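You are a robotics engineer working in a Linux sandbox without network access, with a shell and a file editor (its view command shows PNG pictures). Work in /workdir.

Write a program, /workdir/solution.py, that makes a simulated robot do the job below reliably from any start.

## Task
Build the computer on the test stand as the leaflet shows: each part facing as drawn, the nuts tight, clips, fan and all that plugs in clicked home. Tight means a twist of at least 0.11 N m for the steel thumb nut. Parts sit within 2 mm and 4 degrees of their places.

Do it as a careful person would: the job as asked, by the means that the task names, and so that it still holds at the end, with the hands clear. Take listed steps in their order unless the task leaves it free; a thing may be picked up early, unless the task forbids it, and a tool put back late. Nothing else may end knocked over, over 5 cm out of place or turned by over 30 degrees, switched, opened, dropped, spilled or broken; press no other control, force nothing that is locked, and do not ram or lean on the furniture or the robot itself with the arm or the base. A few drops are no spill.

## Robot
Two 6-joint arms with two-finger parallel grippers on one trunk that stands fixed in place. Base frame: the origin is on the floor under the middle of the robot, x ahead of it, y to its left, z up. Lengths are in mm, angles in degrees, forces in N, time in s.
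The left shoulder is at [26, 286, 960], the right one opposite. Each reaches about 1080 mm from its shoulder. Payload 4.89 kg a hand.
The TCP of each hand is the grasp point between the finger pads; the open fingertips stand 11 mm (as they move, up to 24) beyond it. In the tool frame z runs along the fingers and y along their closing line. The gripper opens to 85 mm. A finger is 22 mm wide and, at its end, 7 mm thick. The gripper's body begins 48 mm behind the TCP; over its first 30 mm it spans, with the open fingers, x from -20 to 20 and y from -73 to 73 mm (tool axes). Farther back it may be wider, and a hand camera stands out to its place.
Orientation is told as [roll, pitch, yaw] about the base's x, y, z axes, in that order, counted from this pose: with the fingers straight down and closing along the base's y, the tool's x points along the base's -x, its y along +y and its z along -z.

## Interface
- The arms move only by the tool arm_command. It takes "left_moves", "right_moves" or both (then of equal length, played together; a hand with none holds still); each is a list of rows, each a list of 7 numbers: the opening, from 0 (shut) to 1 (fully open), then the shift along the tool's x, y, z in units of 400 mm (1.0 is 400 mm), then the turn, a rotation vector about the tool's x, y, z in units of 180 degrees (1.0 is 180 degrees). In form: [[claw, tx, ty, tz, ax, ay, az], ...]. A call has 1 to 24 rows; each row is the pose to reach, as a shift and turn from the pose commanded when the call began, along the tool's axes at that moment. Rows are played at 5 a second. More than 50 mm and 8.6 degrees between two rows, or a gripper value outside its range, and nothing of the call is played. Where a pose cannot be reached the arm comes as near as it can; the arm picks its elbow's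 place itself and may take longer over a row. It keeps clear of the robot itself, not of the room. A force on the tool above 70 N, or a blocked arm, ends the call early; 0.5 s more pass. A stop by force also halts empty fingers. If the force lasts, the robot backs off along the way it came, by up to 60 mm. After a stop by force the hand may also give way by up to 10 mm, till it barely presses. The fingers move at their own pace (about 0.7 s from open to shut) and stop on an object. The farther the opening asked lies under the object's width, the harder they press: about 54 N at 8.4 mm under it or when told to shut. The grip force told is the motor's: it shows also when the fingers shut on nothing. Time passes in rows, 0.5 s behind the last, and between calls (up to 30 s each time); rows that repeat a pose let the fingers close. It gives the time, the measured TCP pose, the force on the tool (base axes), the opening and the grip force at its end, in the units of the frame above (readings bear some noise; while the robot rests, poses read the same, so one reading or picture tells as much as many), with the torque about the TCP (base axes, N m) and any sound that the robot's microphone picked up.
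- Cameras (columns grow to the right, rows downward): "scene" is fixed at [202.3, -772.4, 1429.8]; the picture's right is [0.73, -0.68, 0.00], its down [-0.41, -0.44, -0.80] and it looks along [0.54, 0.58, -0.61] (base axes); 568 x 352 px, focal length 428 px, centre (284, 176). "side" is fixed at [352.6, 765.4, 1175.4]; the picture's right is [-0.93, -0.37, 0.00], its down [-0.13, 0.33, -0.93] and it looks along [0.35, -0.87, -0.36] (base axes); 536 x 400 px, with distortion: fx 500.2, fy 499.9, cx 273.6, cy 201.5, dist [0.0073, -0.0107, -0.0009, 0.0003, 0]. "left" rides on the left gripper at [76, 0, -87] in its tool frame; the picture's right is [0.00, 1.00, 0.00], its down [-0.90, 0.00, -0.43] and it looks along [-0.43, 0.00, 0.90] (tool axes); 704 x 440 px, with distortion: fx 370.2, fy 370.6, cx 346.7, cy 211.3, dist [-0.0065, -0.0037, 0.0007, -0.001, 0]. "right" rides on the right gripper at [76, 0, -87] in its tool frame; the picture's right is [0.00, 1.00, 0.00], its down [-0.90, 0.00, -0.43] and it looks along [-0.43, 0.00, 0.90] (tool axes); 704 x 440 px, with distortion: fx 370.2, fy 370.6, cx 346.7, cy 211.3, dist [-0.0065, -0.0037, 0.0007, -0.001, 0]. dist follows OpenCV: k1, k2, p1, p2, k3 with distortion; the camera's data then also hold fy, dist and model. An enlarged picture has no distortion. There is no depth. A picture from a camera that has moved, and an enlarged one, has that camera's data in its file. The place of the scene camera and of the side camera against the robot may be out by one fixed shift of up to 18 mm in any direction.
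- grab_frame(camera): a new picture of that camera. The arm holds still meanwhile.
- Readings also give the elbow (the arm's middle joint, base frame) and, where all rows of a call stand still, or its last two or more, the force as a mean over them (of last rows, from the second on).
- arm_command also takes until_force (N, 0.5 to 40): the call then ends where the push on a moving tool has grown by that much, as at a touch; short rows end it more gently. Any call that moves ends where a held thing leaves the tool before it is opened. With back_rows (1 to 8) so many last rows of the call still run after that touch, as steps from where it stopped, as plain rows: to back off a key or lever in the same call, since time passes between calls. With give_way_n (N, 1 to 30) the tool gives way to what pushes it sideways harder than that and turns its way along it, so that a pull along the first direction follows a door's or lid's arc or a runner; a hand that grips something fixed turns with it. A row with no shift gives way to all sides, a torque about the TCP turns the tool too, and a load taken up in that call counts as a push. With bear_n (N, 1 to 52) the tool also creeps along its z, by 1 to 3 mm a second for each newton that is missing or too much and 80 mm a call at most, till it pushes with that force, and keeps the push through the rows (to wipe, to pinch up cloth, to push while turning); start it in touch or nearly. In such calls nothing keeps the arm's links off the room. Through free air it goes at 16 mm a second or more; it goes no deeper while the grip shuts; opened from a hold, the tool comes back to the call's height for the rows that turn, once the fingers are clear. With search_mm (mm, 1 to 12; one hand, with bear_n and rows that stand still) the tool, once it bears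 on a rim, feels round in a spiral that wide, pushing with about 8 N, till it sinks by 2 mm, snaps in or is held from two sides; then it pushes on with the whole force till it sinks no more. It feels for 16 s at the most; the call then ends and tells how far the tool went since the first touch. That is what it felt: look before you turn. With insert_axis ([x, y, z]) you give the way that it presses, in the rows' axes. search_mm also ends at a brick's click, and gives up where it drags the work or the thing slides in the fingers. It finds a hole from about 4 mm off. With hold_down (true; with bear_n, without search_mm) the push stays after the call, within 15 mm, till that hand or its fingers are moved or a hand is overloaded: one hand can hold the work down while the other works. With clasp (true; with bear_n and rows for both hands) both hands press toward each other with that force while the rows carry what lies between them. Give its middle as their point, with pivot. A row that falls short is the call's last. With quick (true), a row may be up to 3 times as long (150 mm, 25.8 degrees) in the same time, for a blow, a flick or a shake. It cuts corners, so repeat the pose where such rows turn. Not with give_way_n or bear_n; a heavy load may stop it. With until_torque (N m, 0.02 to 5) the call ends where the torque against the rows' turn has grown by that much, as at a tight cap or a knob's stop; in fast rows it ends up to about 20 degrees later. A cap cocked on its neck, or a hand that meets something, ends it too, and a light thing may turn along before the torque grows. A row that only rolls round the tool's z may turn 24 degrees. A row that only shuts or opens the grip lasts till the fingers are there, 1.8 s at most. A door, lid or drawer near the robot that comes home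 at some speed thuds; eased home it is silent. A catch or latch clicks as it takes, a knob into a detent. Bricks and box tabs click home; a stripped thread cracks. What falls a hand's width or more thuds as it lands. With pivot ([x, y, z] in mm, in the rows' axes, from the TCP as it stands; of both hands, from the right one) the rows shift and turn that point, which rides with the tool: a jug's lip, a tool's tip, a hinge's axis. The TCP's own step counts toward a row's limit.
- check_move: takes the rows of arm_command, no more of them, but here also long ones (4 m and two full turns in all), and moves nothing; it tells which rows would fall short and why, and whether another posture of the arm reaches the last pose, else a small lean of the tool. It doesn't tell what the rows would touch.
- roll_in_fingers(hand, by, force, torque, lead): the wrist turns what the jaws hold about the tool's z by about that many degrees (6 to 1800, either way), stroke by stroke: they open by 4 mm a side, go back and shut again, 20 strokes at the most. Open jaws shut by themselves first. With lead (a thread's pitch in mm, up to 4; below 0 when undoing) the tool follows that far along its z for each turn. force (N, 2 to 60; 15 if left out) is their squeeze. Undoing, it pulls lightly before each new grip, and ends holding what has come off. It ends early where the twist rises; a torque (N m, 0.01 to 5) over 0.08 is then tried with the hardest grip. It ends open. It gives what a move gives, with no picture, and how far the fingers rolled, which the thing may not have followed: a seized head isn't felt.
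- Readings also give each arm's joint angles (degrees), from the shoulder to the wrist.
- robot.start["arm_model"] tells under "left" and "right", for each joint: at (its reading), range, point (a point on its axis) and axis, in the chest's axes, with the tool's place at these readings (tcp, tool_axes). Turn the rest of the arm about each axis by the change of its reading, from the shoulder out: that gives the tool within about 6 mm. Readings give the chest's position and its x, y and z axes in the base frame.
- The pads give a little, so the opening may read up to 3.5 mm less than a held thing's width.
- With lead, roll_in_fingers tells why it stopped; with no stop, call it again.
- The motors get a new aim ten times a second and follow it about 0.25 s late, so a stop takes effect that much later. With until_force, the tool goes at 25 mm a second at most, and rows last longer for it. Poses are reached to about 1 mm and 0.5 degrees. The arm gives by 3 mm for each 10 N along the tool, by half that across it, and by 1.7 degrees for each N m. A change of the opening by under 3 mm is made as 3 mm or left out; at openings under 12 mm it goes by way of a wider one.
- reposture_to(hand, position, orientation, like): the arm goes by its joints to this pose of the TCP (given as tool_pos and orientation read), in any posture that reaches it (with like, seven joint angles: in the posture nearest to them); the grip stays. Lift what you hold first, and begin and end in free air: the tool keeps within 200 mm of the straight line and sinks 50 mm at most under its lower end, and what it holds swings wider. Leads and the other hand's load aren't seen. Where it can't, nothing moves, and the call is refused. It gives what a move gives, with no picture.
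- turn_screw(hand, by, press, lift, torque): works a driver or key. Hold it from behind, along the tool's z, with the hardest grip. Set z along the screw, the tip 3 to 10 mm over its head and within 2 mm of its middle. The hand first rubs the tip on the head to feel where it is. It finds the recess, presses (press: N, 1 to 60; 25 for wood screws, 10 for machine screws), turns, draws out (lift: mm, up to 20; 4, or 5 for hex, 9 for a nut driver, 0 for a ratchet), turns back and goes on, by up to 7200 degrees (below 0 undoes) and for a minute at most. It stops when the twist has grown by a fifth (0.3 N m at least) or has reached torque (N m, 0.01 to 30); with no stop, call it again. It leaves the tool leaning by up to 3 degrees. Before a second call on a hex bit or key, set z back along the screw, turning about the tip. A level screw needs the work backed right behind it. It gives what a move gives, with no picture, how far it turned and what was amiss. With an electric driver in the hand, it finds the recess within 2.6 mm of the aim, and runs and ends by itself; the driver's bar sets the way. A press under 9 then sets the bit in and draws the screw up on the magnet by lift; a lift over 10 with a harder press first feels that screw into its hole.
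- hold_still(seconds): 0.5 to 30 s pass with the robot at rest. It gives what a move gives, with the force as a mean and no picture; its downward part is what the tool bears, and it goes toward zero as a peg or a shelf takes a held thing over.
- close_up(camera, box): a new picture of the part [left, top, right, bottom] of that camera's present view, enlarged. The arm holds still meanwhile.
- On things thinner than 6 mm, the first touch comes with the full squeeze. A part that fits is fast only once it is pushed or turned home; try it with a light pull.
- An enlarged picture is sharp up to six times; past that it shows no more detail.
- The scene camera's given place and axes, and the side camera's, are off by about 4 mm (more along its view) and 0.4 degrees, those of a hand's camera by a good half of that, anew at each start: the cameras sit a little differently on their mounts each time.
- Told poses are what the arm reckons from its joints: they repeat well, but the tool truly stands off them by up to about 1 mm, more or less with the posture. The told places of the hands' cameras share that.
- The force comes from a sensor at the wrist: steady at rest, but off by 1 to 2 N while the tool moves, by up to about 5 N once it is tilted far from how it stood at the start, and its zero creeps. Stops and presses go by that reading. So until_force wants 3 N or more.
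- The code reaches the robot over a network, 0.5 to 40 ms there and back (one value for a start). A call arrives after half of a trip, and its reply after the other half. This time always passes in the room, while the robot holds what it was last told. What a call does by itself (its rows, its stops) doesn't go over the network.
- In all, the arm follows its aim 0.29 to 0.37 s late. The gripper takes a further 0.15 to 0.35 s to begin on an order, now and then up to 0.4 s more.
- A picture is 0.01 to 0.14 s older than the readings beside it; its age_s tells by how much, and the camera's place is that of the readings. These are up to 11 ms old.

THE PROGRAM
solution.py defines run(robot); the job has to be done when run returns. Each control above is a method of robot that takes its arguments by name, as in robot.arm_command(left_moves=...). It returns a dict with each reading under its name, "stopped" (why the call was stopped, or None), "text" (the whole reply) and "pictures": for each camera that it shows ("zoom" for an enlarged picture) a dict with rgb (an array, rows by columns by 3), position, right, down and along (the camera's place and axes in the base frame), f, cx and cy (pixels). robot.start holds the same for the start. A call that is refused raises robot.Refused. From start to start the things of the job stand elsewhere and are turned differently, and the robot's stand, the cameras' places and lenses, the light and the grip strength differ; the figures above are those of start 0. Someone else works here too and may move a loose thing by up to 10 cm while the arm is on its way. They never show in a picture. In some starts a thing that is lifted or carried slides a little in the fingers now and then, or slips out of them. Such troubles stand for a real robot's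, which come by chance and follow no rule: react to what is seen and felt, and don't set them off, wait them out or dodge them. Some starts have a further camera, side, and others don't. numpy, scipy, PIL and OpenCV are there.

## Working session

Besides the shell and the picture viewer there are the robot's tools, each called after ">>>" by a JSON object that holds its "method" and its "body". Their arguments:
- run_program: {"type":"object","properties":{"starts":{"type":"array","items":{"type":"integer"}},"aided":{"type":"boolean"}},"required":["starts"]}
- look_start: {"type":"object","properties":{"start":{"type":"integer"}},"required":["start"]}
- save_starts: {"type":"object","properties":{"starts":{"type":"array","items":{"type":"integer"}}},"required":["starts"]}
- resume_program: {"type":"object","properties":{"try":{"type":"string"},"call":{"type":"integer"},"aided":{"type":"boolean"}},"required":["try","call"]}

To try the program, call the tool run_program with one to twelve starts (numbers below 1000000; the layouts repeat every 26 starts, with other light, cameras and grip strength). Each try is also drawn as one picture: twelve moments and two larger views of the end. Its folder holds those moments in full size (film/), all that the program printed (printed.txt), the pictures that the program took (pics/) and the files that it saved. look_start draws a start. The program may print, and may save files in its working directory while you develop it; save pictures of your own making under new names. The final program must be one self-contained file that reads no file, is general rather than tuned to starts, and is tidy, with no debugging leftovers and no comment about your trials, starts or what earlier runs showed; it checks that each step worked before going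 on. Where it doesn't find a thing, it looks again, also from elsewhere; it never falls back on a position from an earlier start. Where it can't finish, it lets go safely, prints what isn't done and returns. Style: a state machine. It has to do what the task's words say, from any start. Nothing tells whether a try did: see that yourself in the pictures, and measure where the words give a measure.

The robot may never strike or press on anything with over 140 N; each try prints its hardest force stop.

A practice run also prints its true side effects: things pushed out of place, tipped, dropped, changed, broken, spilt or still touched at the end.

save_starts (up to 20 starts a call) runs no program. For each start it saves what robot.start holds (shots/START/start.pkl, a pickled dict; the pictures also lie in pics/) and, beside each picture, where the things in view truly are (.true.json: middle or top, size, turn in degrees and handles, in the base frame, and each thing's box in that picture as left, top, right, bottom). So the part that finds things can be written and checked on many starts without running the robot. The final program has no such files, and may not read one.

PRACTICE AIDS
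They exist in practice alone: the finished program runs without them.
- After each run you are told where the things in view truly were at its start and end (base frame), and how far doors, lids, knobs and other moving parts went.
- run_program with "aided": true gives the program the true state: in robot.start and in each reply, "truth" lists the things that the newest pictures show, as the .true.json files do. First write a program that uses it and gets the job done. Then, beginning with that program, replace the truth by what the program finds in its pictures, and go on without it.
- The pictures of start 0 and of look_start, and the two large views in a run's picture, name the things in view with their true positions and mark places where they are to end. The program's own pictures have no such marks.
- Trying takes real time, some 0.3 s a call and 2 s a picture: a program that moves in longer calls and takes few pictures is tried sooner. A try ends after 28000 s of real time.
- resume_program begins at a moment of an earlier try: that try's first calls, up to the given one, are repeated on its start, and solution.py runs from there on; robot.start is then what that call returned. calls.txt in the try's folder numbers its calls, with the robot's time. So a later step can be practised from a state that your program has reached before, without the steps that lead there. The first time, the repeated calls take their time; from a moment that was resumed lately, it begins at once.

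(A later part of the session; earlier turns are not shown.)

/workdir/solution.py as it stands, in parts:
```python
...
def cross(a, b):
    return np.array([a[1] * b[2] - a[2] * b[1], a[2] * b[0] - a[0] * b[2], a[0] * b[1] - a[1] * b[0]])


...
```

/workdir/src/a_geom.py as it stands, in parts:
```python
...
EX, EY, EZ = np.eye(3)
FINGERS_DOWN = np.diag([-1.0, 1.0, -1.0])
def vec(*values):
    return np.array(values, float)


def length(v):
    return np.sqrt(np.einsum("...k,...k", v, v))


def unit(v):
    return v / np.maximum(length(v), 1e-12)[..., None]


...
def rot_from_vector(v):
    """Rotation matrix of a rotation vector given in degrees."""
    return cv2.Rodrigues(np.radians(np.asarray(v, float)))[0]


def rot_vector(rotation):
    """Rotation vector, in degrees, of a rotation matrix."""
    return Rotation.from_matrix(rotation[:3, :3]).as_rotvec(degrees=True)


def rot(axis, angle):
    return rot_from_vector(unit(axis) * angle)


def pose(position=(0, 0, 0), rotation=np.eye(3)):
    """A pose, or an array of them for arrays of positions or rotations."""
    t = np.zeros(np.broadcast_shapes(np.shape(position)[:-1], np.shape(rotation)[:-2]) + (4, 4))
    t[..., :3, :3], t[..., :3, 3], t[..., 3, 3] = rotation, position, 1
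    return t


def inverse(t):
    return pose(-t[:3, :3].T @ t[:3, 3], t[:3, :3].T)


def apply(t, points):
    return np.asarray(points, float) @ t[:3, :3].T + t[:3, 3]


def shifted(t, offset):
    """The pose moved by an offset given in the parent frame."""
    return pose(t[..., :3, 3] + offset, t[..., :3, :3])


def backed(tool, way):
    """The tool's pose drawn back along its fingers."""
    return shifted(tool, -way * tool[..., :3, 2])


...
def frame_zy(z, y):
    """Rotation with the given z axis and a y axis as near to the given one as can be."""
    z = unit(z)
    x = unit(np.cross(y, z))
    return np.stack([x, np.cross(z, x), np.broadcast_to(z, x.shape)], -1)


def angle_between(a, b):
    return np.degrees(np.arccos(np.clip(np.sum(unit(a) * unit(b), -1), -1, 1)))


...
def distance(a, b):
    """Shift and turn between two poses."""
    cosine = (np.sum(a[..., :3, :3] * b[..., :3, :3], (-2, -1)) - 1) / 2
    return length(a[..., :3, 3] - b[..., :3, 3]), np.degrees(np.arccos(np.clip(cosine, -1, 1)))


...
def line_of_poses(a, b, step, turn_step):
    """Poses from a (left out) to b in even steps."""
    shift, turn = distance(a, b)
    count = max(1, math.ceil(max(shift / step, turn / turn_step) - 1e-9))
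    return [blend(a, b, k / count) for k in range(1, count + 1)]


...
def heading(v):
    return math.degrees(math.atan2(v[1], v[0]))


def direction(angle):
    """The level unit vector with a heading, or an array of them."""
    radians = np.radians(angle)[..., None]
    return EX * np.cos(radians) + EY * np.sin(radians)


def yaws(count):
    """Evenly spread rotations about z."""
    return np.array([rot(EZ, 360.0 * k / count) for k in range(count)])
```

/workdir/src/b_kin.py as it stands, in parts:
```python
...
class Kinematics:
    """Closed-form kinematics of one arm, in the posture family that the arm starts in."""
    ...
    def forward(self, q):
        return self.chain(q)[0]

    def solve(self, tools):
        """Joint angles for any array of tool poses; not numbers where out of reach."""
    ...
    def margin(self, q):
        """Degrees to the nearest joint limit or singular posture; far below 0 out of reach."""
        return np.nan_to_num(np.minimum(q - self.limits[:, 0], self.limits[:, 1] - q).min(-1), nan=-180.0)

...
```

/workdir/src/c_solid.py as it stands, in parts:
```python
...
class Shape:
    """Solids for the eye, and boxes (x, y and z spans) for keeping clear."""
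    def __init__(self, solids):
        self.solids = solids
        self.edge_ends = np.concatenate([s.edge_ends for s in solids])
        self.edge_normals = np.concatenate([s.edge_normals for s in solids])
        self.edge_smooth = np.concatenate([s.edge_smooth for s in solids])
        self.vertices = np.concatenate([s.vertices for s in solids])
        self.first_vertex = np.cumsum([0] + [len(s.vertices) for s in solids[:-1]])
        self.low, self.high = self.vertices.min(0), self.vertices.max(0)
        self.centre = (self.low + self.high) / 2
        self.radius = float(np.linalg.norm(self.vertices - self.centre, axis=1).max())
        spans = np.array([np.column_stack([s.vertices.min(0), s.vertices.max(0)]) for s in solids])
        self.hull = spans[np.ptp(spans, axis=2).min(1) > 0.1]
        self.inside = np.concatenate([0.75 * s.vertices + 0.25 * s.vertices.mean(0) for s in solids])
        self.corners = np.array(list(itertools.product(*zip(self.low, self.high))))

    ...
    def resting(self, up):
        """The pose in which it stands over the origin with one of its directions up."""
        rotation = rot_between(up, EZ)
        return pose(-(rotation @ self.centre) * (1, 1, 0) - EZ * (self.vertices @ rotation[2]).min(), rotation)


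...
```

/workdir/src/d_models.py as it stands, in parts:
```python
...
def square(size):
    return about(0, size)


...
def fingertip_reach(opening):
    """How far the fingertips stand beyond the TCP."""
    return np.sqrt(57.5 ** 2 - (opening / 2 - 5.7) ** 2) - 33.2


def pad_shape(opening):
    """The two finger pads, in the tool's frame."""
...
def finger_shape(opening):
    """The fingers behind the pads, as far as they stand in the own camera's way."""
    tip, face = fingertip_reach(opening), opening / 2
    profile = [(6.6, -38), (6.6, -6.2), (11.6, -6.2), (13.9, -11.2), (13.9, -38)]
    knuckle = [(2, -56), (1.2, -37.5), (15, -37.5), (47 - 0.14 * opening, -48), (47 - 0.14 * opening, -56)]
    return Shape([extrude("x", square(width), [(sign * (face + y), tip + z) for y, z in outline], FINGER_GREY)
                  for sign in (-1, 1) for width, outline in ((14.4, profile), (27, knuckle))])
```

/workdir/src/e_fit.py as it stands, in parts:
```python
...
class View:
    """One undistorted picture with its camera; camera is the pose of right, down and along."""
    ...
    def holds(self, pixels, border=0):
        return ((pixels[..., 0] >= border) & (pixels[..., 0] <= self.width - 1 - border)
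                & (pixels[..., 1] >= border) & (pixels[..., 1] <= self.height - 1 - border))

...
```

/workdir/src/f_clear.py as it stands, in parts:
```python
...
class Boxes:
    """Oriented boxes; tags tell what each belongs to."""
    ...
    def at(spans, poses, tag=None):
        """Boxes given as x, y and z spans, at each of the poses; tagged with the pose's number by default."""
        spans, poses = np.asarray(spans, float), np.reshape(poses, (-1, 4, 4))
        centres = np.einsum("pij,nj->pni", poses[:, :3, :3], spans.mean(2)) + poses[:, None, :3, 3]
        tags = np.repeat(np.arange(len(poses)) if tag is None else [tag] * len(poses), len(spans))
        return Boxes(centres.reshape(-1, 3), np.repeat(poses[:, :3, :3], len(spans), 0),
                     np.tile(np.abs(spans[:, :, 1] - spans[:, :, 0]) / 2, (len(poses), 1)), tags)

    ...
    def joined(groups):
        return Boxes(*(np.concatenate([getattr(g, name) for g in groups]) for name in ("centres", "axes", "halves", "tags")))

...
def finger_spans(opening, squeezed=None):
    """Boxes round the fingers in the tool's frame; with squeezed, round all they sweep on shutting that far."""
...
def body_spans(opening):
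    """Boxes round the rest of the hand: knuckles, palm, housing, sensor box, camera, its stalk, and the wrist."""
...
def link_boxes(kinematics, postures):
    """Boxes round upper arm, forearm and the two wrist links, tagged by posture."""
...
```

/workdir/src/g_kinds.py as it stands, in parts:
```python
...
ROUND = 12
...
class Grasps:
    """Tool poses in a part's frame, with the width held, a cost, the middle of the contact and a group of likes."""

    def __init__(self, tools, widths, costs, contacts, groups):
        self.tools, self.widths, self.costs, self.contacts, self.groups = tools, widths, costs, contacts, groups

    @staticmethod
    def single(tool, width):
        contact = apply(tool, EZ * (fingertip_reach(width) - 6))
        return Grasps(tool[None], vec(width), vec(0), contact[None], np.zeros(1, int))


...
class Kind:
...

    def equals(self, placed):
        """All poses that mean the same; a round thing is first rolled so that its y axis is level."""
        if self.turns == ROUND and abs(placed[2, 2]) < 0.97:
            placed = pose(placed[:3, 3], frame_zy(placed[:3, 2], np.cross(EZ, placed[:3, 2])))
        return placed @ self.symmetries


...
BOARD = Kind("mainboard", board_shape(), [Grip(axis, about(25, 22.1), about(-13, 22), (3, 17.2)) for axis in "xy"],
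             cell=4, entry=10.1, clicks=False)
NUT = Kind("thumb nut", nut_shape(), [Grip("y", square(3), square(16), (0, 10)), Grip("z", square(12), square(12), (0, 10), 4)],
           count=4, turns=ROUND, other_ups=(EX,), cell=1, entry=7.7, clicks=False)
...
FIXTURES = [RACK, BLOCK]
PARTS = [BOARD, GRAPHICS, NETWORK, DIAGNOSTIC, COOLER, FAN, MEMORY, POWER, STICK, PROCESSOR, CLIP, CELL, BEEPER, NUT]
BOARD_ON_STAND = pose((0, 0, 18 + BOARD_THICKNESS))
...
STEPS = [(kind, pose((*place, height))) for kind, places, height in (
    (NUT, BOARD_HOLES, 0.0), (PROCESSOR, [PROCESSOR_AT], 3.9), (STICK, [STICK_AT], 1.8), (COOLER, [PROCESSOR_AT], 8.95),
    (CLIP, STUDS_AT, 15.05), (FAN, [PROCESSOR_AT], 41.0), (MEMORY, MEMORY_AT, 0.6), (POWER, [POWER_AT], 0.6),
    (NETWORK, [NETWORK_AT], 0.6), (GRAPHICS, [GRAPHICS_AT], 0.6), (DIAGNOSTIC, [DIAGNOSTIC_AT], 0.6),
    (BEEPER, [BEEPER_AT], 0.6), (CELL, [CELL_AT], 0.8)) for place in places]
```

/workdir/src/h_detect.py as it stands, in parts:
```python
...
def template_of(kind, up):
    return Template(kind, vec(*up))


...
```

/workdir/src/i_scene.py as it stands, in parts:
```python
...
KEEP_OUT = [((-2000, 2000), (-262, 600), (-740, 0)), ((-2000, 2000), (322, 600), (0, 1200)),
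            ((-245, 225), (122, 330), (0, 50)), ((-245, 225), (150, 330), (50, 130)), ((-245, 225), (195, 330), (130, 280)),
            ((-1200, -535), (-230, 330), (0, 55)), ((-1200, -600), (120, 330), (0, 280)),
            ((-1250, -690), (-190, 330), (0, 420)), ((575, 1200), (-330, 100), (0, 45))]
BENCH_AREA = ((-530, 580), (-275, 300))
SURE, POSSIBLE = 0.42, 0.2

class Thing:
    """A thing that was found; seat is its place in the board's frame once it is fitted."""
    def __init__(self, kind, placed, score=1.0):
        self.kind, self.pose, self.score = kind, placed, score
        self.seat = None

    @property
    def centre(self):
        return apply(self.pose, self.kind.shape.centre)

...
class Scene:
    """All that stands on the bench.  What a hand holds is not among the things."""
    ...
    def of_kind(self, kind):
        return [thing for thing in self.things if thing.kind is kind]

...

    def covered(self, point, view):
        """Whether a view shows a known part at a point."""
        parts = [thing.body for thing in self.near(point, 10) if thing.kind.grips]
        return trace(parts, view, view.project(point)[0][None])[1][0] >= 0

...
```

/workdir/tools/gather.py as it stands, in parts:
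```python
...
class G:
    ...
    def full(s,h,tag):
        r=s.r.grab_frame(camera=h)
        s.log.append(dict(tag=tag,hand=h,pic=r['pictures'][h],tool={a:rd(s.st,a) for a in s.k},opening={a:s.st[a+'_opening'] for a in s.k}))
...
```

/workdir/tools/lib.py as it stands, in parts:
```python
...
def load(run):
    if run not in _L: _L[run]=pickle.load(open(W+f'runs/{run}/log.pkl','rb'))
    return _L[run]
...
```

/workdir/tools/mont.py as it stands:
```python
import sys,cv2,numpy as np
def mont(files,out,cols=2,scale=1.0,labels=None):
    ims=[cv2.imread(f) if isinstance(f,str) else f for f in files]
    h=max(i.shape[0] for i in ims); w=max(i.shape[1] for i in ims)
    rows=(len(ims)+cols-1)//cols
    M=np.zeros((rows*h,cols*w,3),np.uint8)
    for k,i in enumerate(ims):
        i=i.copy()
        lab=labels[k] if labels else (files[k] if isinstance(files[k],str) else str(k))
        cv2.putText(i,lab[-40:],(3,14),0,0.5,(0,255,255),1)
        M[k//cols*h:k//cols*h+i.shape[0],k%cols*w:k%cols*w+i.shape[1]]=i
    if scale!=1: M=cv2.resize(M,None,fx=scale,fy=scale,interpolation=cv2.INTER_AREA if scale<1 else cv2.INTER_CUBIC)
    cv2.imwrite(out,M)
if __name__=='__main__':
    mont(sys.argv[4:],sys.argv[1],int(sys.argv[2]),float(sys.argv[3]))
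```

```bash
cd /workdir; cat > src/j_arm.py <<'E'


# ----------------------------------------------------------------------------
# One arm with its hand and camera.
# ----------------------------------------------------------------------------

FULL_OPENING = 85.0
JOINT_MARGIN = 3.0
ROWS_A_CALL = 24


class Trouble(Exception):
    """A step did not work; the state machine looks again and tries anew."""


def camera_pose(picture):
    axes = np.column_stack([picture["right"], picture["down"], picture["along"]])
    return pose(picture["position"], Rotation.from_matrix(axes).as_matrix())


class Grasp:
    """How a hand holds a thing: the thing's pose in the tool's frame, and the width between the pads."""

    def __init__(self, thing, hold, width):
        self.thing, self.hold, self.width = thing, hold, width


class Arm:
    """Keeps the commanded pose (aim), the last readings, the camera's calibration and the hand's grasp."""

    def __init__(self, robot, name):
        start = robot.start
        self.robot, self.name = robot, name
        self.kinematics = Kinematics(start["arm_model"][name], pose(start["chest position"], np.array(start["chest axes"]).T))
        self._read(start)
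        self.aim, self.asked = self.pose, min(self.opening, FULL_OPENING)
        picture = start["pictures"][name]
        self.told_mount = self.mount = inverse(self.pose) @ camera_pose(picture)
        self.focal, self.centre = picture["f"], vec(picture["cx"], picture["cy"])
        self.size = vec(*picture["rgb"].shape[1::-1])
        self.gain = np.ones(3, np.float32)
        self.grasp = None
        self.snaps = 0

    def _read(self, reply):
        angles = Rotation.from_euler("xyz", reply[self.name + "_orientation"], degrees=True)
        self.pose = pose(reply[self.name + "_tool_pos"], angles.as_matrix() @ FINGERS_DOWN)
        self.force = vec(*reply[self.name + "_ft_force"])
        self.opening = reply[self.name + "_opening"]

    @property
    def posture(self):
        return self.kinematics.solve(self.aim)

    @property
    def held_pose(self):
        return self.pose @ self.grasp.hold

    def reaches(self, tools):
        return self.kinematics.ease(tools) >= JOINT_MARGIN

    def boxes(self, postures, opening, grasp=None):
        """Boxes round arm, hand and what a grasp holds, tagged by posture."""
        postures = np.reshape(postures, (-1, 6))
        tools = self.kinematics.forward(postures)
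        groups = [link_boxes(self.kinematics, postures), Boxes.at(finger_spans(opening) + body_spans(opening), tools)]
        return Boxes.joined(groups + ([Boxes.at(grasp.thing.kind.shape.hull, tools @ grasp.hold)] if grasp else []))

    def fingers(self):
        """The fingers as they stand, as bodies that may hide things."""
        return [(pad_shape(self.opening), self.pose), (finger_shape(self.opening), self.pose)]

    def play(self, poses, openings=None, **options):
        """Go through poses, one a row, with one opening for all or one for each.  Gives the reason of a stop."""
        openings = np.clip(np.broadcast_to(self.asked if openings is None else openings, len(poses)), 0, FULL_OPENING)
        for first in range(0, len(poses), ROWS_A_CALL):
            piece = slice(first, first + ROWS_A_CALL)
            steps = inverse(self.aim) @ np.array(poses[piece])
            turns = Rotation.from_matrix(steps[:, :3, :3]).as_rotvec(degrees=True)
            rows = np.column_stack([openings[piece] / FULL_OPENING, steps[:, :3, 3] / 400, turns / 180])
            reply = self.robot.arm_command(**{self.name + "_moves": rows.tolist()}, **options)
            self._read(reply)
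            self.asked = float(openings[piece][-1])
            self.snaps += "snap" in reply["text"] or "click" in reply["text"]
            if reply["stopped"]:
                self.aim = self.pose
                return reply["stopped"]
            last = poses[piece][-1]
            self.aim = pose(last[:3, 3], rot_from_vector(rot_vector(last)))
        return None

    def follow(self, poses, openings=None):
        """Go through poses where nothing should stop the arm."""
        stop = self.play(poses, openings)
        if stop:
            raise Trouble(f"the {self.name} arm was stopped: {stop}")

    def go(self, goal, step=15.0, opening=None):
        """Go straight to a pose and come to rest."""
        self.follow(line_of_poses(self.aim, goal, step, 6) + [goal] * 2, opening)

    def feel(self, goal, force, step=4.0):
        """Go straight toward a pose until the push has grown by a force.  Tells whether it touched."""
        return self.play(line_of_poses(self.aim, goal, step, 2) + [goal], until_force=force) is not None

    def set_opening(self, opening):
        self.follow([self.aim] * 4, opening)

    def bearing(self, tool, point, force):
        """The aim with which the arm, giving as it does, stays at a pose while it bears on a point with a force."""
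        along = tool[:3, 2]
        torque = np.cross(point - tool[:3, 3], force) / 1000
        return pose(tool[:3, 3] + 0.15 * (force + along * (force @ along)), rot_from_vector(1.7 * torque) @ tool[:3, :3])

    def look(self, point=None, half=None):
        """An undistorted picture: the whole view, or enlarged to about half (mm) above and below a point."""
        low, extent = vec(0, 0), self.size
        if point is not None:
            local = apply(inverse(self.pose @ self.mount), point)
            depth = max(local[2], 30.0)
            extent = self.size * float(np.clip(2 * self.focal * half / depth / self.size[1], 1 / 6, 1))
            low = np.clip(self.centre + self.focal * local[:2] / depth - extent / 2, 0, self.size - extent)
        corners = [int(round(v)) for v in (*low, *(low + extent))]
        picture = self.robot.close_up(camera=self.name, box=corners)["pictures"]["zoom"]
        self.pose = camera_pose(picture) @ inverse(self.told_mount)
        view = View(picture["rgb"], picture["f"], (picture["cx"], picture["cy"]), self.pose @ self.mount, self.gain)
        view.tool, view.blockers = self.pose, self.fingers()
        return view
E
cat > src/k_travel.py <<'E'


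# ----------------------------------------------------------------------------
# Travel through free air.
# ----------------------------------------------------------------------------

TRAVEL_GAP = 12.0
CRUISE_HEIGHT = 62.0


def home_posture(swing=-20.0):
    """Drawn back and high, with the camera on the bench; swing turns the arm inward."""
    return vec(swing, -20, 100, 92, 90, 0)


def postures_between(kinematics, start, goal, step=40.0):
    """Postures from start (left out) to goal, so close together that each is one row."""
    count = max(1, math.ceil(np.abs(goal - start).max() / 12))
    while True:
        postures = np.linspace(start, goal, count + 1)
        tools = kinematics.forward(postures)
        shifts, turns = distance(tools[:-1], tools[1:])
        excess = max(shifts.max() / step, turns.max() / 8)
        if excess <= 1:
            return postures[1:]
        count = math.ceil(count * excess)


def climb(arm, tool, height):
    """Postures from a tool pose (left out) upward, drawn toward the shoulder as far as reach demands; None if out of reach."""
    back = unit((arm.kinematics.base - tool[:3, 3]) * (1, 1, 0))
    shares = np.linspace(0, 1, math.ceil(height / 25) + 1)[1:, None]
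    for pull in (0, 0.2, 0.5, 1.0):
        postures = arm.kinematics.solve(shifted(tool, height * (shares * EZ + shares ** 2 * pull * back)))
        if np.all(arm.kinematics.margin(postures) > 1):
            return postures
    return None


def find_route(arm, goal, opening, obstacles, level):
    """The lowest clear route to a tool pose, as rows of tool poses, or None.

    But for short hops the hand first rises over all that may lie unseen on the bench.
    """
    kinematics, tools = arm.kinematics, np.array([arm.aim, goal])
    ends = kinematics.solve(tools)
    if np.isnan(ends).any() or kinematics.margin(ends[1]) < 1:
        return None
    boxes = arm.boxes(ends, opening, arm.grasp)
    end_gaps = boxes.gaps(obstacles, TRAVEL_GAP)
    if end_gaps[1] < 0.3:
        return None
    lowest = np.array([(boxes.centres - boxes.extents)[boxes.tags == k, 2].min() for k in (0, 1)]) - level
    shift, turn = distance(*tools)
    cruises = [CRUISE_HEIGHT + extra for extra in (0, 18, 36, 60, 100, 160, 250)]
    home = home_posture(ends[:, 0].mean()) + vec(0, 12, 0, 0, 0, ends[:, 5].mean())
    tried = set()
    for cruise, by_home in [(0, False)] * int(shift < 70 and turn < 20) + [(c, False) for c in cruises] + [(c, True) for c in cruises[1::2]]:
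        heights = np.maximum(cruise - lowest, 0) * (cruise > 0)
        up, down = (climb(arm, tool, height) for tool, height in zip(tools, heights))
        if up is None or down is None or (*heights, by_home) in tried:
            continue
        tried.add((*heights, by_home))
        up, down = np.vstack([ends[:1], up]), np.vstack([ends[1:], down])[::-1]
        stops = [up[-1]] + [home] * by_home + [down[0]]
        across = [postures_between(kinematics, a, b) for a, b in zip(stops, stops[1:])]
        path = np.vstack([up, up[-1:], *across, down])
        fine = np.vstack([path, (path[1:] + path[:-1]) / 2])
        rows = kinematics.forward(fine)
        needed = np.min([gap - 1 + 0.15 * distance(rows, tool)[0] for gap, tool in zip(end_gaps, tools)], axis=0)
        shifts, turns = distance(rows[:len(path) - 1], rows[1:len(path)])
        if shifts.max() < 49 and turns.max() < 8.5 and np.all(
                arm.boxes(fine, opening, arm.grasp).gaps(obstacles, TRAVEL_GAP) >= np.minimum(needed, TRAVEL_GAP)):
            return list(rows[1:len(path)])
    return None


def sight_lines(eye, points):
    """Thin boxes from an eye to just short of each point, tagged by point."""
    spans = np.asarray(points) - eye
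    halves = np.column_stack([np.full((len(spans), 2), 0.5), length(spans) / 2 - 3])
    return Boxes(eye + unit(spans) * halves[:, 2:], frame_zy(spans, vec(0.6, 0.8, 0)), halves, np.arange(len(spans)))


def eye_at(point, tilt, azimuth, range_mm):
    return point + range_mm * (EZ * math.cos(math.radians(tilt)) + direction(azimuth) * math.sin(math.radians(tilt)))


def viewpoints(arm, eye, point):
    """Tool poses with the camera at an eye and a point just above its fingers in the picture, the handiest first."""
    cameras = pose(eye, frame_zy(point - eye, direction(np.arange(0, 360, 15)) + 1e-3 * EZ) @ rot(EX, -7))
    tools = cameras @ inverse(arm.mount)
    postures = arm.kinematics.solve(tools)
    costs = (0.3 * np.abs(postures - arm.posture).max(1) + np.abs(postures[:, 4] - 90) + 0.2 * np.abs(postures[:, 5])
             + angle_between(tools[:, :3, 2], -EZ))
    usable = np.flatnonzero(arm.kinematics.margin(postures) >= JOINT_MARGIN)
    return tools[usable[np.argsort(costs[usable])]]
E
cat > src/m_plan.py <<'E'


# ----------------------------------------------------------------------------
# Planning: which hand takes a part, how, and by what way it comes to its seat.
# ----------------------------------------------------------------------------

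MOST_TILT = 66.0
FINGER_GAP, BODY_GAP = 0.8, 4.0
APPROACH = 40.0
HOVER = 5.0
TURNS = Rotation.random(900, random_state=1).as_matrix()


class Site:
    """Poses at which one hand may take a part or let it go, with what each grasp costs at each of them.

    Reach is worked out for all grasps at once, room only for those that come into question.
    """

    def __init__(self, arm, grasps, poses, obstacles, floor, lift):
        self.arm, self.grasps, self.obstacles = arm, grasps, obstacles
        self.tools = poses @ grasps.tools[:, None]
        x, y, z, height = np.moveaxis(self.tools[..., 2, :], -1, 0)
        widths = grasps.widths[:, None]
        lowest = height + z * fingertip_reach(widths) - 11 * np.abs(x) - (widths / 2 + 9) * np.abs(y)
        tilts = np.degrees(np.arccos(np.clip(-z, -1, 1)))
        usable = (tilts < MOST_TILT) & (lowest > floor + FINGER_GAP)
        tools = self.tools[usable]
        ease = np.min([arm.kinematics.ease(t) for t in (tools, shifted(tools, EZ * lift), backed(tools, min(lift, APPROACH)))], 0)
        self.costs = np.full(tilts.shape, np.inf)
        self.costs[usable] = np.where(ease > JOINT_MARGIN, (tilts[usable] / 25) ** 2 + 12 / np.maximum(ease, 1), np.inf)
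        self.checked = np.zeros(len(tilts), bool)

    def check(self, rows):
        """Add what lack of room costs these grasps."""
        rows = rows[~self.checked[rows]]
        self.checked[rows] = True
        for width in np.unique(self.grasps.widths[rows]):
            alike = rows[self.grasps.widths[rows] == width]
            row, column = np.nonzero(np.isfinite(self.costs[alike]))
            if len(row):
                self.costs[alike[row], column] += self._room_costs(self.tools[alike[row], column], width)

    def _room_costs(self, tools, width):
        costs = np.full(len(tools), np.inf)
        narrow = Boxes.at(finger_spans(width + 4, width), tools).gaps(self.obstacles, 3)
        fits = narrow > FINGER_GAP
        if fits.any():
            tools, roomy = tools[fits], min(width + 13, FULL_OPENING)
            wide = Boxes.at(finger_spans(roomy), tools).gaps(self.obstacles, 1)
            body = Boxes.joined([Boxes.at(body_spans(roomy), tools), link_boxes(self.arm.kinematics, self.arm.kinematics.solve(tools))])
            body = body.gaps(self.obstacles, 12)
            costs[fits] = np.where(body > BODY_GAP, 4 / narrow[fits] + 1.5 * (wide < 0.5) + 12 / np.maximum(body, 1), np.inf)
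        return costs

    def tool(self, row):
        return self.tools[row, self.costs[row].argmin()]


def cheapest_grasps(sites, count=1, limit=np.inf):
    """The cheapest grasps that fit at all the sites, one of each group, as (cost, row)."""
    grasps, checked = sites[0].grasps, np.zeros(len(sites[0].checked), bool)
    chunk = max(24, 240 // max(site.costs.shape[1] for site in sites))
    while True:
        totals = grasps.costs + sum(site.costs.min(1) for site in sites)
        order = np.argsort(totals)[:np.sum(totals < limit)]
        sure = order[checked[order]]
        leaders = sure[np.sort(np.unique(grasps.groups[sure], return_index=True)[1])][:count]
        bound = totals[leaders[-1]] if len(leaders) == count else limit
        rows = order[~checked[order] & (totals[order] + 2.3 * len(sites) < bound)][:chunk]
        if not len(rows):
            return [(totals[row], row) for row in leaders]
        checked[rows] = True
        for site in sites:
            site.check(rows)
            rows = rows[np.isfinite(site.costs[rows].min(1))]


class Way:
    """A hand's way to a part: the tool's pose there, the grasp it gets, and what all that follows costs."""

    def __init__(self, cost, arm, tool, grasp):
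        self.cost, self.arm, self.tool, self.grasp = cost, arm, tool, grasp


def cheapest(ways):
    return min((way for way in ways if way), key=lambda way: way.cost, default=None)


class Planner:
    """Finds ways in a scene."""

    def __init__(self, scene, arms):
        self.scene, self.arms = scene, arms

    def other(self, arm):
        return self.arms[arm is self.arms[0]]

    def pick_site(self, arm, thing):
        """Each grasp's cost at a lying thing; what failed on it before costs more."""
        site = Site(arm, thing.kind.grasps, thing.kind.equals(thing.pose), self.scene.obstacles([thing]), self.scene.level, 35)
        for tool in thing.failed_grasps:
            shift, turn = distance(site.tools, tool)
            site.costs += 4 * np.exp(-(shift / 8) ** 2 - (turn / 25) ** 2)
        return site

    def seat_site(self, arm, thing, seat, grasps):
        return Site(arm, grasps, seat @ thing.kind.symmetries, self.scene.obstacles([thing]), seat[2, 3] - 45, thing.kind.entry + HOVER + 8)

    def spot_site(self, arm, thing, grasps):
        return Site(arm, grasps, self.scene.free_spots(thing, self.arms), self.scene.obstacles([thing]), self.scene.level, 35)

    @staticmethod
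    def _way(cost, site, row, thing):
        return Way(cost, site.arm, site.tool(row), Grasp(thing, inverse(site.grasps.tools[row]), site.grasps.widths[row]))

    def _direct(self, picks, target_site, thing):
        best = None
        for pick in sorted(picks, key=lambda site: site.costs.min()):
            for cost, row in cheapest_grasps([pick, target_site(pick.arm)], limit=best.cost if best else np.inf):
                best = self._way(cost, pick, row, thing)
        return best

    def way_aside(self, thing):
        """The best way to take a thing up in order to lay it on a free spot."""
        picks = [self.pick_site(arm, thing) for arm in self.arms]
        ways = [self._way(cost, site, row, thing) for site in picks for cost, row in cheapest_grasps([site], 10)]
        return next((way for way in sorted(ways, key=lambda way: way.cost) if self.way_down(way.arm, way.grasp, thing.pose)), None)

    def way_to_seat(self, thing, seat):
        """The best way to take a thing up so that it reaches its seat, directly or by way of the other hand."""
        picks = [self.pick_site(arm, thing) for arm in self.arms]
        seats = {arm: self.seat_site(arm, thing, seat, thing.kind.grasps) for arm in self.arms}
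        best = self._direct(picks, seats.get, thing)
        if thing.kind is BOARD or (best and best.cost < 26):
            return best
        for pick in picks:
            givers = cheapest_grasps([pick], 40)
            takers = self._takers(seats[self.other(pick.arm)], thing) if givers else []
            for cost, row in givers:
                if not takers or (best and cost + takers[0][0] + 4 > best.cost):
                    break
                way = self._way(cost, pick, row, thing)
                meeting = self._handover(pick.arm, way.grasp, takers, best.cost - cost if best else np.inf)
                if meeting:
                    way.cost += meeting.cost
                    best = cheapest([best, way])
        return best

    def way_in(self, arm, grasp, seat):
        """The tool's pose at the seat for a grasp that is had already."""
        site = self.seat_site(arm, grasp.thing, seat, Grasps.single(inverse(grasp.hold), grasp.width))
        return cheapest(Way(cost, arm, site.tool(0), grasp) for cost, _ in cheapest_grasps([site]))

    def way_down(self, arm, grasp, lying):
        """The tool's pose over a free spot, where the held thing will lie on the side it lay on."""
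        spots, costs = self.scene.free_spots(grasp.thing, lying, [hand.kinematics.base for hand in self.arms])
        site = Site(arm, Grasps.single(inverse(grasp.hold), grasp.width), spots, self.scene.obstacles([grasp.thing]), self.scene.level - 2, 35)
        site.costs += costs
        site.costs[site.costs > np.sort(site.costs[0])[:150][-1]] = np.inf
        return cheapest(Way(cost, arm, site.tool(0), grasp) for cost, _ in cheapest_grasps([site]))

    def way_over(self, giver, seat):
        """The other hand's way to take over what the giver holds; its tool pose fixes where the two meet."""
        thing = giver.grasp.thing
        return self._handover(giver, giver.grasp, self._takers(self.seat_site(self.other(giver), thing, seat, thing.kind.grasps), thing))

    @staticmethod
    def _takers(site, thing):
        """Grasps that fit at a seat, as (cost, tool in the thing's frame, width), the cheapest first."""
        return [(cost, like @ site.grasps.tools[row], site.grasps.widths[row])
                for cost, row in cheapest_grasps([site], 240 // len(thing.kind.symmetries)) for like in thing.kind.symmetries]

    def _handover(self, giver, grasp, takers, limit=np.inf):
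        if not takers:
            return None
        costs, tools, widths = map(np.array, zip(*takers))
        opened = min(grasp.width + 14, FULL_OPENING)
        giving = Boxes.at(finger_spans(opened, grasp.width) + body_spans(opened), inverse(grasp.hold))
        for width in np.unique(widths):
            alike = widths == width
            gaps = Boxes.at(finger_spans(width + 14, width) + body_spans(width + 14), tools[alike]).gaps(giving, 12)
            costs[alike] += np.where(gaps > 3, 16 / np.maximum(gaps, 1), np.inf)
        for k in np.argsort(costs)[:4]:
            if costs[k] + 3 < limit:
                taking = Grasp(grasp.thing, inverse(tools[k]), widths[k])
                for cost, meeting in self._meeting(giver, grasp, taking):
                    return Way(costs[k] + cost, self.other(giver), meeting @ tools[k], taking)
        return None

    def _meeting(self, giver, giving, taking):
        """Yields (cost, pose of the thing) for places over the bench at which both hands can hold it."""
        taker, shape = self.other(giver), giving.thing.kind.shape
        hands = ((giver, inverse(giving.hold)), (taker, inverse(taking.hold)))
        tilts = np.array([angle_between(TURNS @ tool[:3, 2], -EZ) for _, tool in hands])
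        turns = np.argsort(tilts.max(0))[:160]
        places = self.scene.meeting_places()
        poses = pose(places[:, None] - TURNS[turns] @ shape.centre, TURNS[turns]).reshape(-1, 4, 4)
        ease = np.min([arm.kinematics.ease(backed(poses @ tool, way)) for arm, tool in hands for way in (0, APPROACH + 10)], 0)
        costs = np.tile((tilts.max(0)[turns] / 50) ** 2, len(places)) + 25 / np.maximum(ease, 1) + (poses[:, 2, 3] - self.scene.level) / 80
        usable = np.flatnonzero(ease > 8)
        usable = usable[np.argsort(costs[usable])][:60]
        if not len(usable):
            return
        obstacles = self.scene.obstacles([giving.thing])
        postures = [arm.kinematics.solve(poses[usable] @ tool) for arm, tool in hands]
        gaps = np.minimum(giver.boxes(postures[0], giving.width + 14, giving).gaps(obstacles, 25),
                          taker.boxes(postures[1], taking.width + 14).gaps(obstacles, 25))
        for k in np.flatnonzero(gaps > 20):
            links = [link_boxes(arm.kinematics, q[k:k + 1]) for (arm, _), q in zip(hands, postures)]
            if min(links[0].gaps(taker.boxes(postures[1][k], 40), 25)[0], links[1].gaps(giver.boxes(postures[0][k], 40), 25)[0]) > 20:
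                yield costs[usable[k]], poses[usable[k]]

    def strokes(self, arm, nut):
        """The best arc over which a hand can turn a nut on its stud: (cost, tool at the arc's start, degrees)."""
        leans = np.arange(-40, 41, 5.0)
        turns = np.array([rot(EY, lean) @ FINGERS_DOWN for lean in leans])
        tips = EZ * (2 + 11 * np.abs(np.sin(np.radians(leans))))[:, None]
        tips = tips + turns[:, :, 2] * (1, 1, 0) * (2 + np.abs(leans) / 10)[:, None]
        grasps = Grasps(pose(tips - turns[:, :, 2] * fingertip_reach(16), turns), np.full(len(leans), 17.0), 0 * leans, tips, leans)
        site = Site(arm, grasps, pose(nut.pose[:3, 3], yaws(72)), self.scene.obstacles([nut]), nut.pose[2, 3], 14)
        site.check(np.arange(len(leans)))
        arcs = []
        for row, costs in enumerate(site.costs):
            for stroke in (30, 45, 90, 135, 180, 270):
                worst = np.max([np.roll(costs, k) for k in range(stroke // 5 + 1)], 0)
                arcs.append((worst.min() + 300 / stroke, site.tools[row, worst.argmin()], stroke))
        return min(arcs, key=lambda arc: arc[0])
E
python - <<'E'
def sub(f,a,b):
    s=open(f).read(); assert a in s,(f,a); open(f,'w').write(s.replace(a,b))
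f='/workdir/src/m_plan.py'
s=open(f).read()
a=s.index('    def spot_site'); b=s.index('    @staticmethod\n    def _way')
open(f,'w').write(s[:a]+s[b:])
f='/workdir/src/i_scene.py'
sub(f,"        self.seat = None\n","        self.seat = None\n        self.failed_grasps = []\n")
sub(f,'''    def covered(self''','''    def loose_in(self, boxes, but=None):
        """The loose things that reach into boxes, the highest first."""
        return sorted((thing for thing in self.things if thing.loose and thing is not but and thing.boxes().gaps(boxes, 1)[0] < 0),
                      key=lambda thing: -thing.centre[2])

    def lying_on(self, thing):
        """The loose thing that would be lifted along with this one, if any."""
        def overlap(lifted, still):
            return -Boxes.at(lifted.kind.shape.hull, shifted(lifted.pose, EZ * vec(4, 9, 16)[:, None]), 0).gaps(still.boxes(), 1)[0]

        near = [other for other in self.near(thing.centre, thing.kind.shape.radius, thing) if other.loose]
        return next((other for other in near if overlap(thing, other) > max(1.5, overlap(other, thing) + 0.5)), None)

    def free_spots(self, thing, lying, shoulders):
        """Poses on the bench, the rack and the block in which a thing can lie about as it did, and their costs."""
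        kind = thing.kind
        up = max(kind.ups + kind.other_ups, key=lambda side: lying[2, :3] @ side)
        rest = kind.shape.resting(up) @ (pose(rotation=frame_zy(EZ, np.cross(lying[2, :3], -EZ))).T if kind.turns == ROUND and not up[2] else np.eye(4))
        radius = template_of(kind, tuple(up)).radius
        turns = yaws(12) @ rot(EZ, heading((lying @ inverse(rest))[:3, 0]))
        grounds = [(self.stand, FREE_BENCH, 0.0)] + [(holder, np.array([holder.kind.shape.low, holder.kind.shape.high]).T, holder.kind.shape.high[2])
                                                     for holder in self.things if holder.kind in FIXTURES]
        places, costs = [], []
        for ground, (xs, ys, *_), top in grounds:
            grid = np.array(list(itertools.product(*(np.arange(low + radius + 8, high - radius - 8, 14) for low, high in (xs, ys)), [top])))
            if ground is not self.stand and len(grid):
                grid = grid[~Shape.holds(ground.kind.shape.marks, grid, min(radius, 12))]
            if not len(grid):
                continue
            grid = apply(ground.pose, grid)
            slabs = Boxes.at([(square(1.6 * radius), square(1.6 * radius), (41, 42))], pose(grid, self.stand.pose[:3, :3]))
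            places.append(grid)
        return places, costs

    def meeting_places(self):
        """Points over the bench at which two hands may meet."""
        return apply(self.stand.pose, list(itertools.product((-330, -210, 210, 330), (-150, -40), (75, 125, 190))))

    def covered(self''')
E
```

```text
(no output)
```

```bash
cd /workdir; export OMP_NUM_THREADS=1; python - <<'E'
def sub(f,a,b):
    s=open(f).read(); assert a in s,(f,a); open(f,'w').write(s.replace(a,b))
f='/workdir/src/i_scene.py'
s=open(f).read()
a=s.index('    def free_spots'); b=s.index('    def covered')
new='''    def free_spots(self, thing, up, shoulders):
        """Poses on the bench, the rack and the block in which a thing can lie with a direction up, and their costs."""
        rest = thing.kind.shape.resting(up)
        radius = length(apply(rest, thing.kind.shape.vertices)[:, :2]).max()
        places, rooms = [], []
        for ground in [None] + [holder for holder in self.things if holder.kind in FIXTURES]:
            xs, ys, (_, top) = ground.kind.shape.spans[0] if ground else FREE_BENCH
            axes = [np.linspace(low + 0.8 * radius + 6, high - 0.8 * radius - 6, int((high - low) / 15)) for low, high in (xs, ys)]
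            grid = apply((ground or self.stand).pose, list(itertools.product(*axes, [top])))
            around = [Boxes.at(KEEP_OUT[1:], self.stand.pose)] + [t.boxes() for t in self.things if t not in (thing, ground)]
            if ground and radius < 20:
                around.append(Boxes.at(ground.kind.shape.spans[1:], ground.pose))
            if not ground or 1.6 * radius + 12 < min(np.ptp(xs), np.ptp(ys)):
                places.append(grid)
                rooms.append(Boxes.at([((0, 0), (0, 0), (-top, 60))], pose(grid)).gaps(Boxes.joined(around), radius + 32) - radius)
        places, rooms = np.concatenate(places), np.concatenate(rooms)
        costs = 80 / np.maximum(rooms, 1) + length(places - self.stand.pose[:3, 3]) / 200 + 20 * (length((places - thing.centre)[:, :2]) < 50)
        costs += sum(np.maximum(length((places - shoulder)[:, :2]) - 860, 0) / 12 for shoulder in shoulders)
        best = np.argsort(costs)[:min(50, np.sum(rooms > 3))]
        return (pose(places[best, None], yaws(12)) @ rest).reshape(-1, 4, 4), np.repeat(costs[best], 12)

    def meeting_places(self):
        """Points at which two hands may meet, and their costs: low over the bench is best."""
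        places = np.array(list(itertools.product((-400, -290, -190, 0, 190, 290, 400), (-330, -195, -70), (75, 125, 190))))
        return apply(self.stand.pose, places), places[:, 2] / 80 + 4 * (places[:, 1] < BENCH_AREA[1][0]) + (places[:, 0] == 0)

'''
open(f,'w').write(s[:a]+new+s[b:])
sub(f,"SURE, POSSIBLE","FREE_BENCH = ((-452, 462), (-240, 280), (0, 0))\nSURE, POSSIBLE")
sub('/workdir/src/c_solid.py','''        spans = np.array([np.column_stack([s.vertices.min(0), s.vertices.max(0)]) for s in solids])
        self.hull = spans[np.ptp(spans, axis=2).min(1) > 0.1]''','''        self.spans = np.array([np.column_stack([s.vertices.min(0), s.vertices.max(0)]) for s in solids])
        self.hull = self.spans[np.ptp(self.spans, axis=2).min(1) > 0.1]''')
sub('/workdir/src/g_kinds.py','''    def equals(self''','''    def side_up(self, placed):
        """The direction, in its own frame, that is up once the thing has settled from a pose."""
        if self.turns == ROUND and abs(placed[2, 2]) < 0.7:
            return unit(placed[2, :3] * (1, 1, 0))
        return max(self.ups + self.other_ups + (-EZ,) * (self.turns == ROUND), key=lambda side: placed[2, :3] @ side)

    def equals(self''')
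f='/workdir/src/m_plan.py'
s=open(f).read()
a=s.index('    def way_down'); b=s.index('    def way_over')
new='''    def way_down(self, arm, grasp, users):
        """The tool's pose at a free spot, in the users' reach, where a held thing will lie on the side it lay on."""
        thing = grasp.thing
        spots, costs = self.scene.free_spots(thing, thing.kind.side_up(thing.pose), [user.kinematics.base for user in users])
        if not len(spots):
            return None
        site = Site(arm, Grasps.single(inverse(grasp.hold), grasp.width), spots, self.scene.obstacles([thing]), self.scene.level - 2, 35)
        site.costs += costs
        site.costs[site.costs > np.sort(site.costs[0])[:150][-1]] = np.inf
        return cheapest(Way(cost, arm, site.tool(0), grasp) for cost, _ in cheapest_grasps([site]))

'''
s=s[:a]+new+s[b:]
s=s.replace("def way_aside(self, thing):","def way_aside(self, thing, users):").replace("self.way_down(way.arm, way.grasp, thing.pose)","self.way_down(way.arm, way.grasp, users or [way.arm])")
s=s.replace("places = self.scene.meeting_places()","places, place_costs = self.scene.meeting_places()")
s=s.replace("costs = np.tile((tilts.max(0)[turns] / 50) ** 2, len(places)) + 25 / np.maximum(ease, 1) + (poses[:, 2, 3] - self.scene.level) / 80","costs = (place_costs[:, None] + (tilts.max(0)[turns] / 50) ** 2).ravel() + 25 / np.maximum(ease, 1)")
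open(f,'w').write(s)
E
ls shots | head -30; cat > tools/t_plan.py <<'E'
from lib import *
import os
class R: pass
K={k.name:k for k in PARTS+FIXTURES}
def arms_of(s):
    r=R(); r.start=pickle.load(open(f'/workdir/shots/{s}/start.pkl','rb')); return [Arm(r,n) for n in('left','right')]
def txt(w): return 'NONE' if w is None else f"{w.arm.name[0]}{w.cost:.0f}/t{angle_between(w.tool[:3,2],-EZ):.0f}/w{w.grasp.width:.0f}"
if __name__=='__main__':
  for s in map(int,sys.argv[1:]):
    B,T=pickle.load(open(f'/workdir/v/scene{s}.pkl','rb')); sc=Scene(B); sc.things+=[Thing(K[n],p,q) for n,p,q in T if n in K]
    arms=arms_of(s); pl=Planner(sc,arms); out=[]; t0=time.process_time()
    def aside(t,users=()):
        w=pl.way_aside(t,users); out.append(f'[aside {t.kind.name[:4]} {txt(w)}]')
        if w: t.pose=pl.way_down(w.arm,w.grasp,users or [w.arm]).tool@w.grasp.hold
        return w
    for t in sc.loose_in(Boxes.at([((-128,128),(-108,108),(0,100))],B),sc.of_kind(BOARD)[0]): aside(t)
    board=B@BOARD_ON_STAND
    for kind,seat in [(BOARD,np.eye(4))]+STEPS:
        C=[t for t in sc.of_kind(kind) if t.loose]
        if not C: out.append(kind.name+' missing'); continue
        t=C[0]; o=sc.lying_on(t)
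        if o: aside(o)
        t1=time.process_time(); w=pl.way_to_seat(t,board@seat); x=kind.name[:4]+':'+txt(w)
        if w:
            d=pl.way_in(w.arm,w.grasp,board@seat)
            if d is None or d.cost>26:
                w.arm.grasp=w.grasp; h=pl.way_over(w.arm,board@seat); w.arm.grasp=None; x+='>'+txt(h)
                d=h and pl.way_in(h.arm,h.grasp,board@seat)
            x+='>t%.0f'%angle_between(d.tool[:3,2],-EZ) if d else '>NONE'
        t.pose=board@seat; t.seat=seat
        if kind is NUT: x+=' s'+str(min(((round(c),a.name[0],st,round(float(angle_between(T[:3,2],-EZ)))) for a in arms for c,T,st in [pl.strokes(a,t)] if c<999),default=None))
        dt=time.process_time()-t1; out.append(x+(f' ({dt:.0f}s)' if dt>2 else ''))
    print(s,f'{time.process_time()-t0:.0f}s',' | '.join(out),flush=True)
E
cd tools; python t_plan.py 0 4
```

```text
0
1
10
11
12
13
14
15
16
17
18
19
2
20
21
22
23
24
25
26
27
3
4
5
52
6
7
8
9
0 9s [aside cool NONE] | main:l11/t21/w22>t21 | thum:NONE s(5, 'l', 270, 0) | thum:NONE sNone | thum:r33/t46/w16>l20/t65/w16>t30 s(5, 'r', 270, 5) | thum:NONE s(13, 'r', 45, 15) | proc:r12/t10/w38>t11 | stor:r9/t1/w22>t1 | cool:r7/t8/w58>t10 | cool:l24/t40/w13>t50 | cool:NONE | fan:r9/t10/w50>t11 | memo:r8/t1/w6>t1 | memo:r11/t1/w6>t1 | powe:r20/t56/w52>t40 | netw:r20/t16/w44>l10/t54/w72>t11 | grap:r18/t10/w57>l10/t43/w6>t20 | diag:l17/t7/w40>r10/t51/w72>t11 | beep:NONE | coin:r12/t3/w4>t1
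4 5s [aside beep r14/t10/w12] | [aside thum r10/t5/w16] | [aside diag r8/t6/w40] | [aside thum r10/t4/w16] | [aside powe NONE] | main:l11/t20/w22>t21 | thum:l11/t4/w16>t1 s(5, 'l', 270, 0) | thum:r35/t30/w16>l22/t70/w16>t20 sNone | thum:r32/t37/w16>l20/t62/w16>t30 s(5, 'r', 270, 5) | thum:r12/t0/w16>t1 s(13, 'r', 45, 15) | proc:r12/t10/w38>t11 | stor:NONE | cool:r7/t9/w58>t10 | cool:l19/t29/w13>t60 | cool:r20/t30/w13>t60 | fan:r8/t10/w50>t11 | memo:r8/t1/w6>t1 | memo:r11/t1/w6>t1 | powe:NONE | netw:r17/t3/w44>l10/t52/w72>t11 | grap:NONE | diag:r17/t0/w72>l10/t43/w2>t1 | beep:r28/t40/w12>t50 | coin:r12/t2/w4>t1
```

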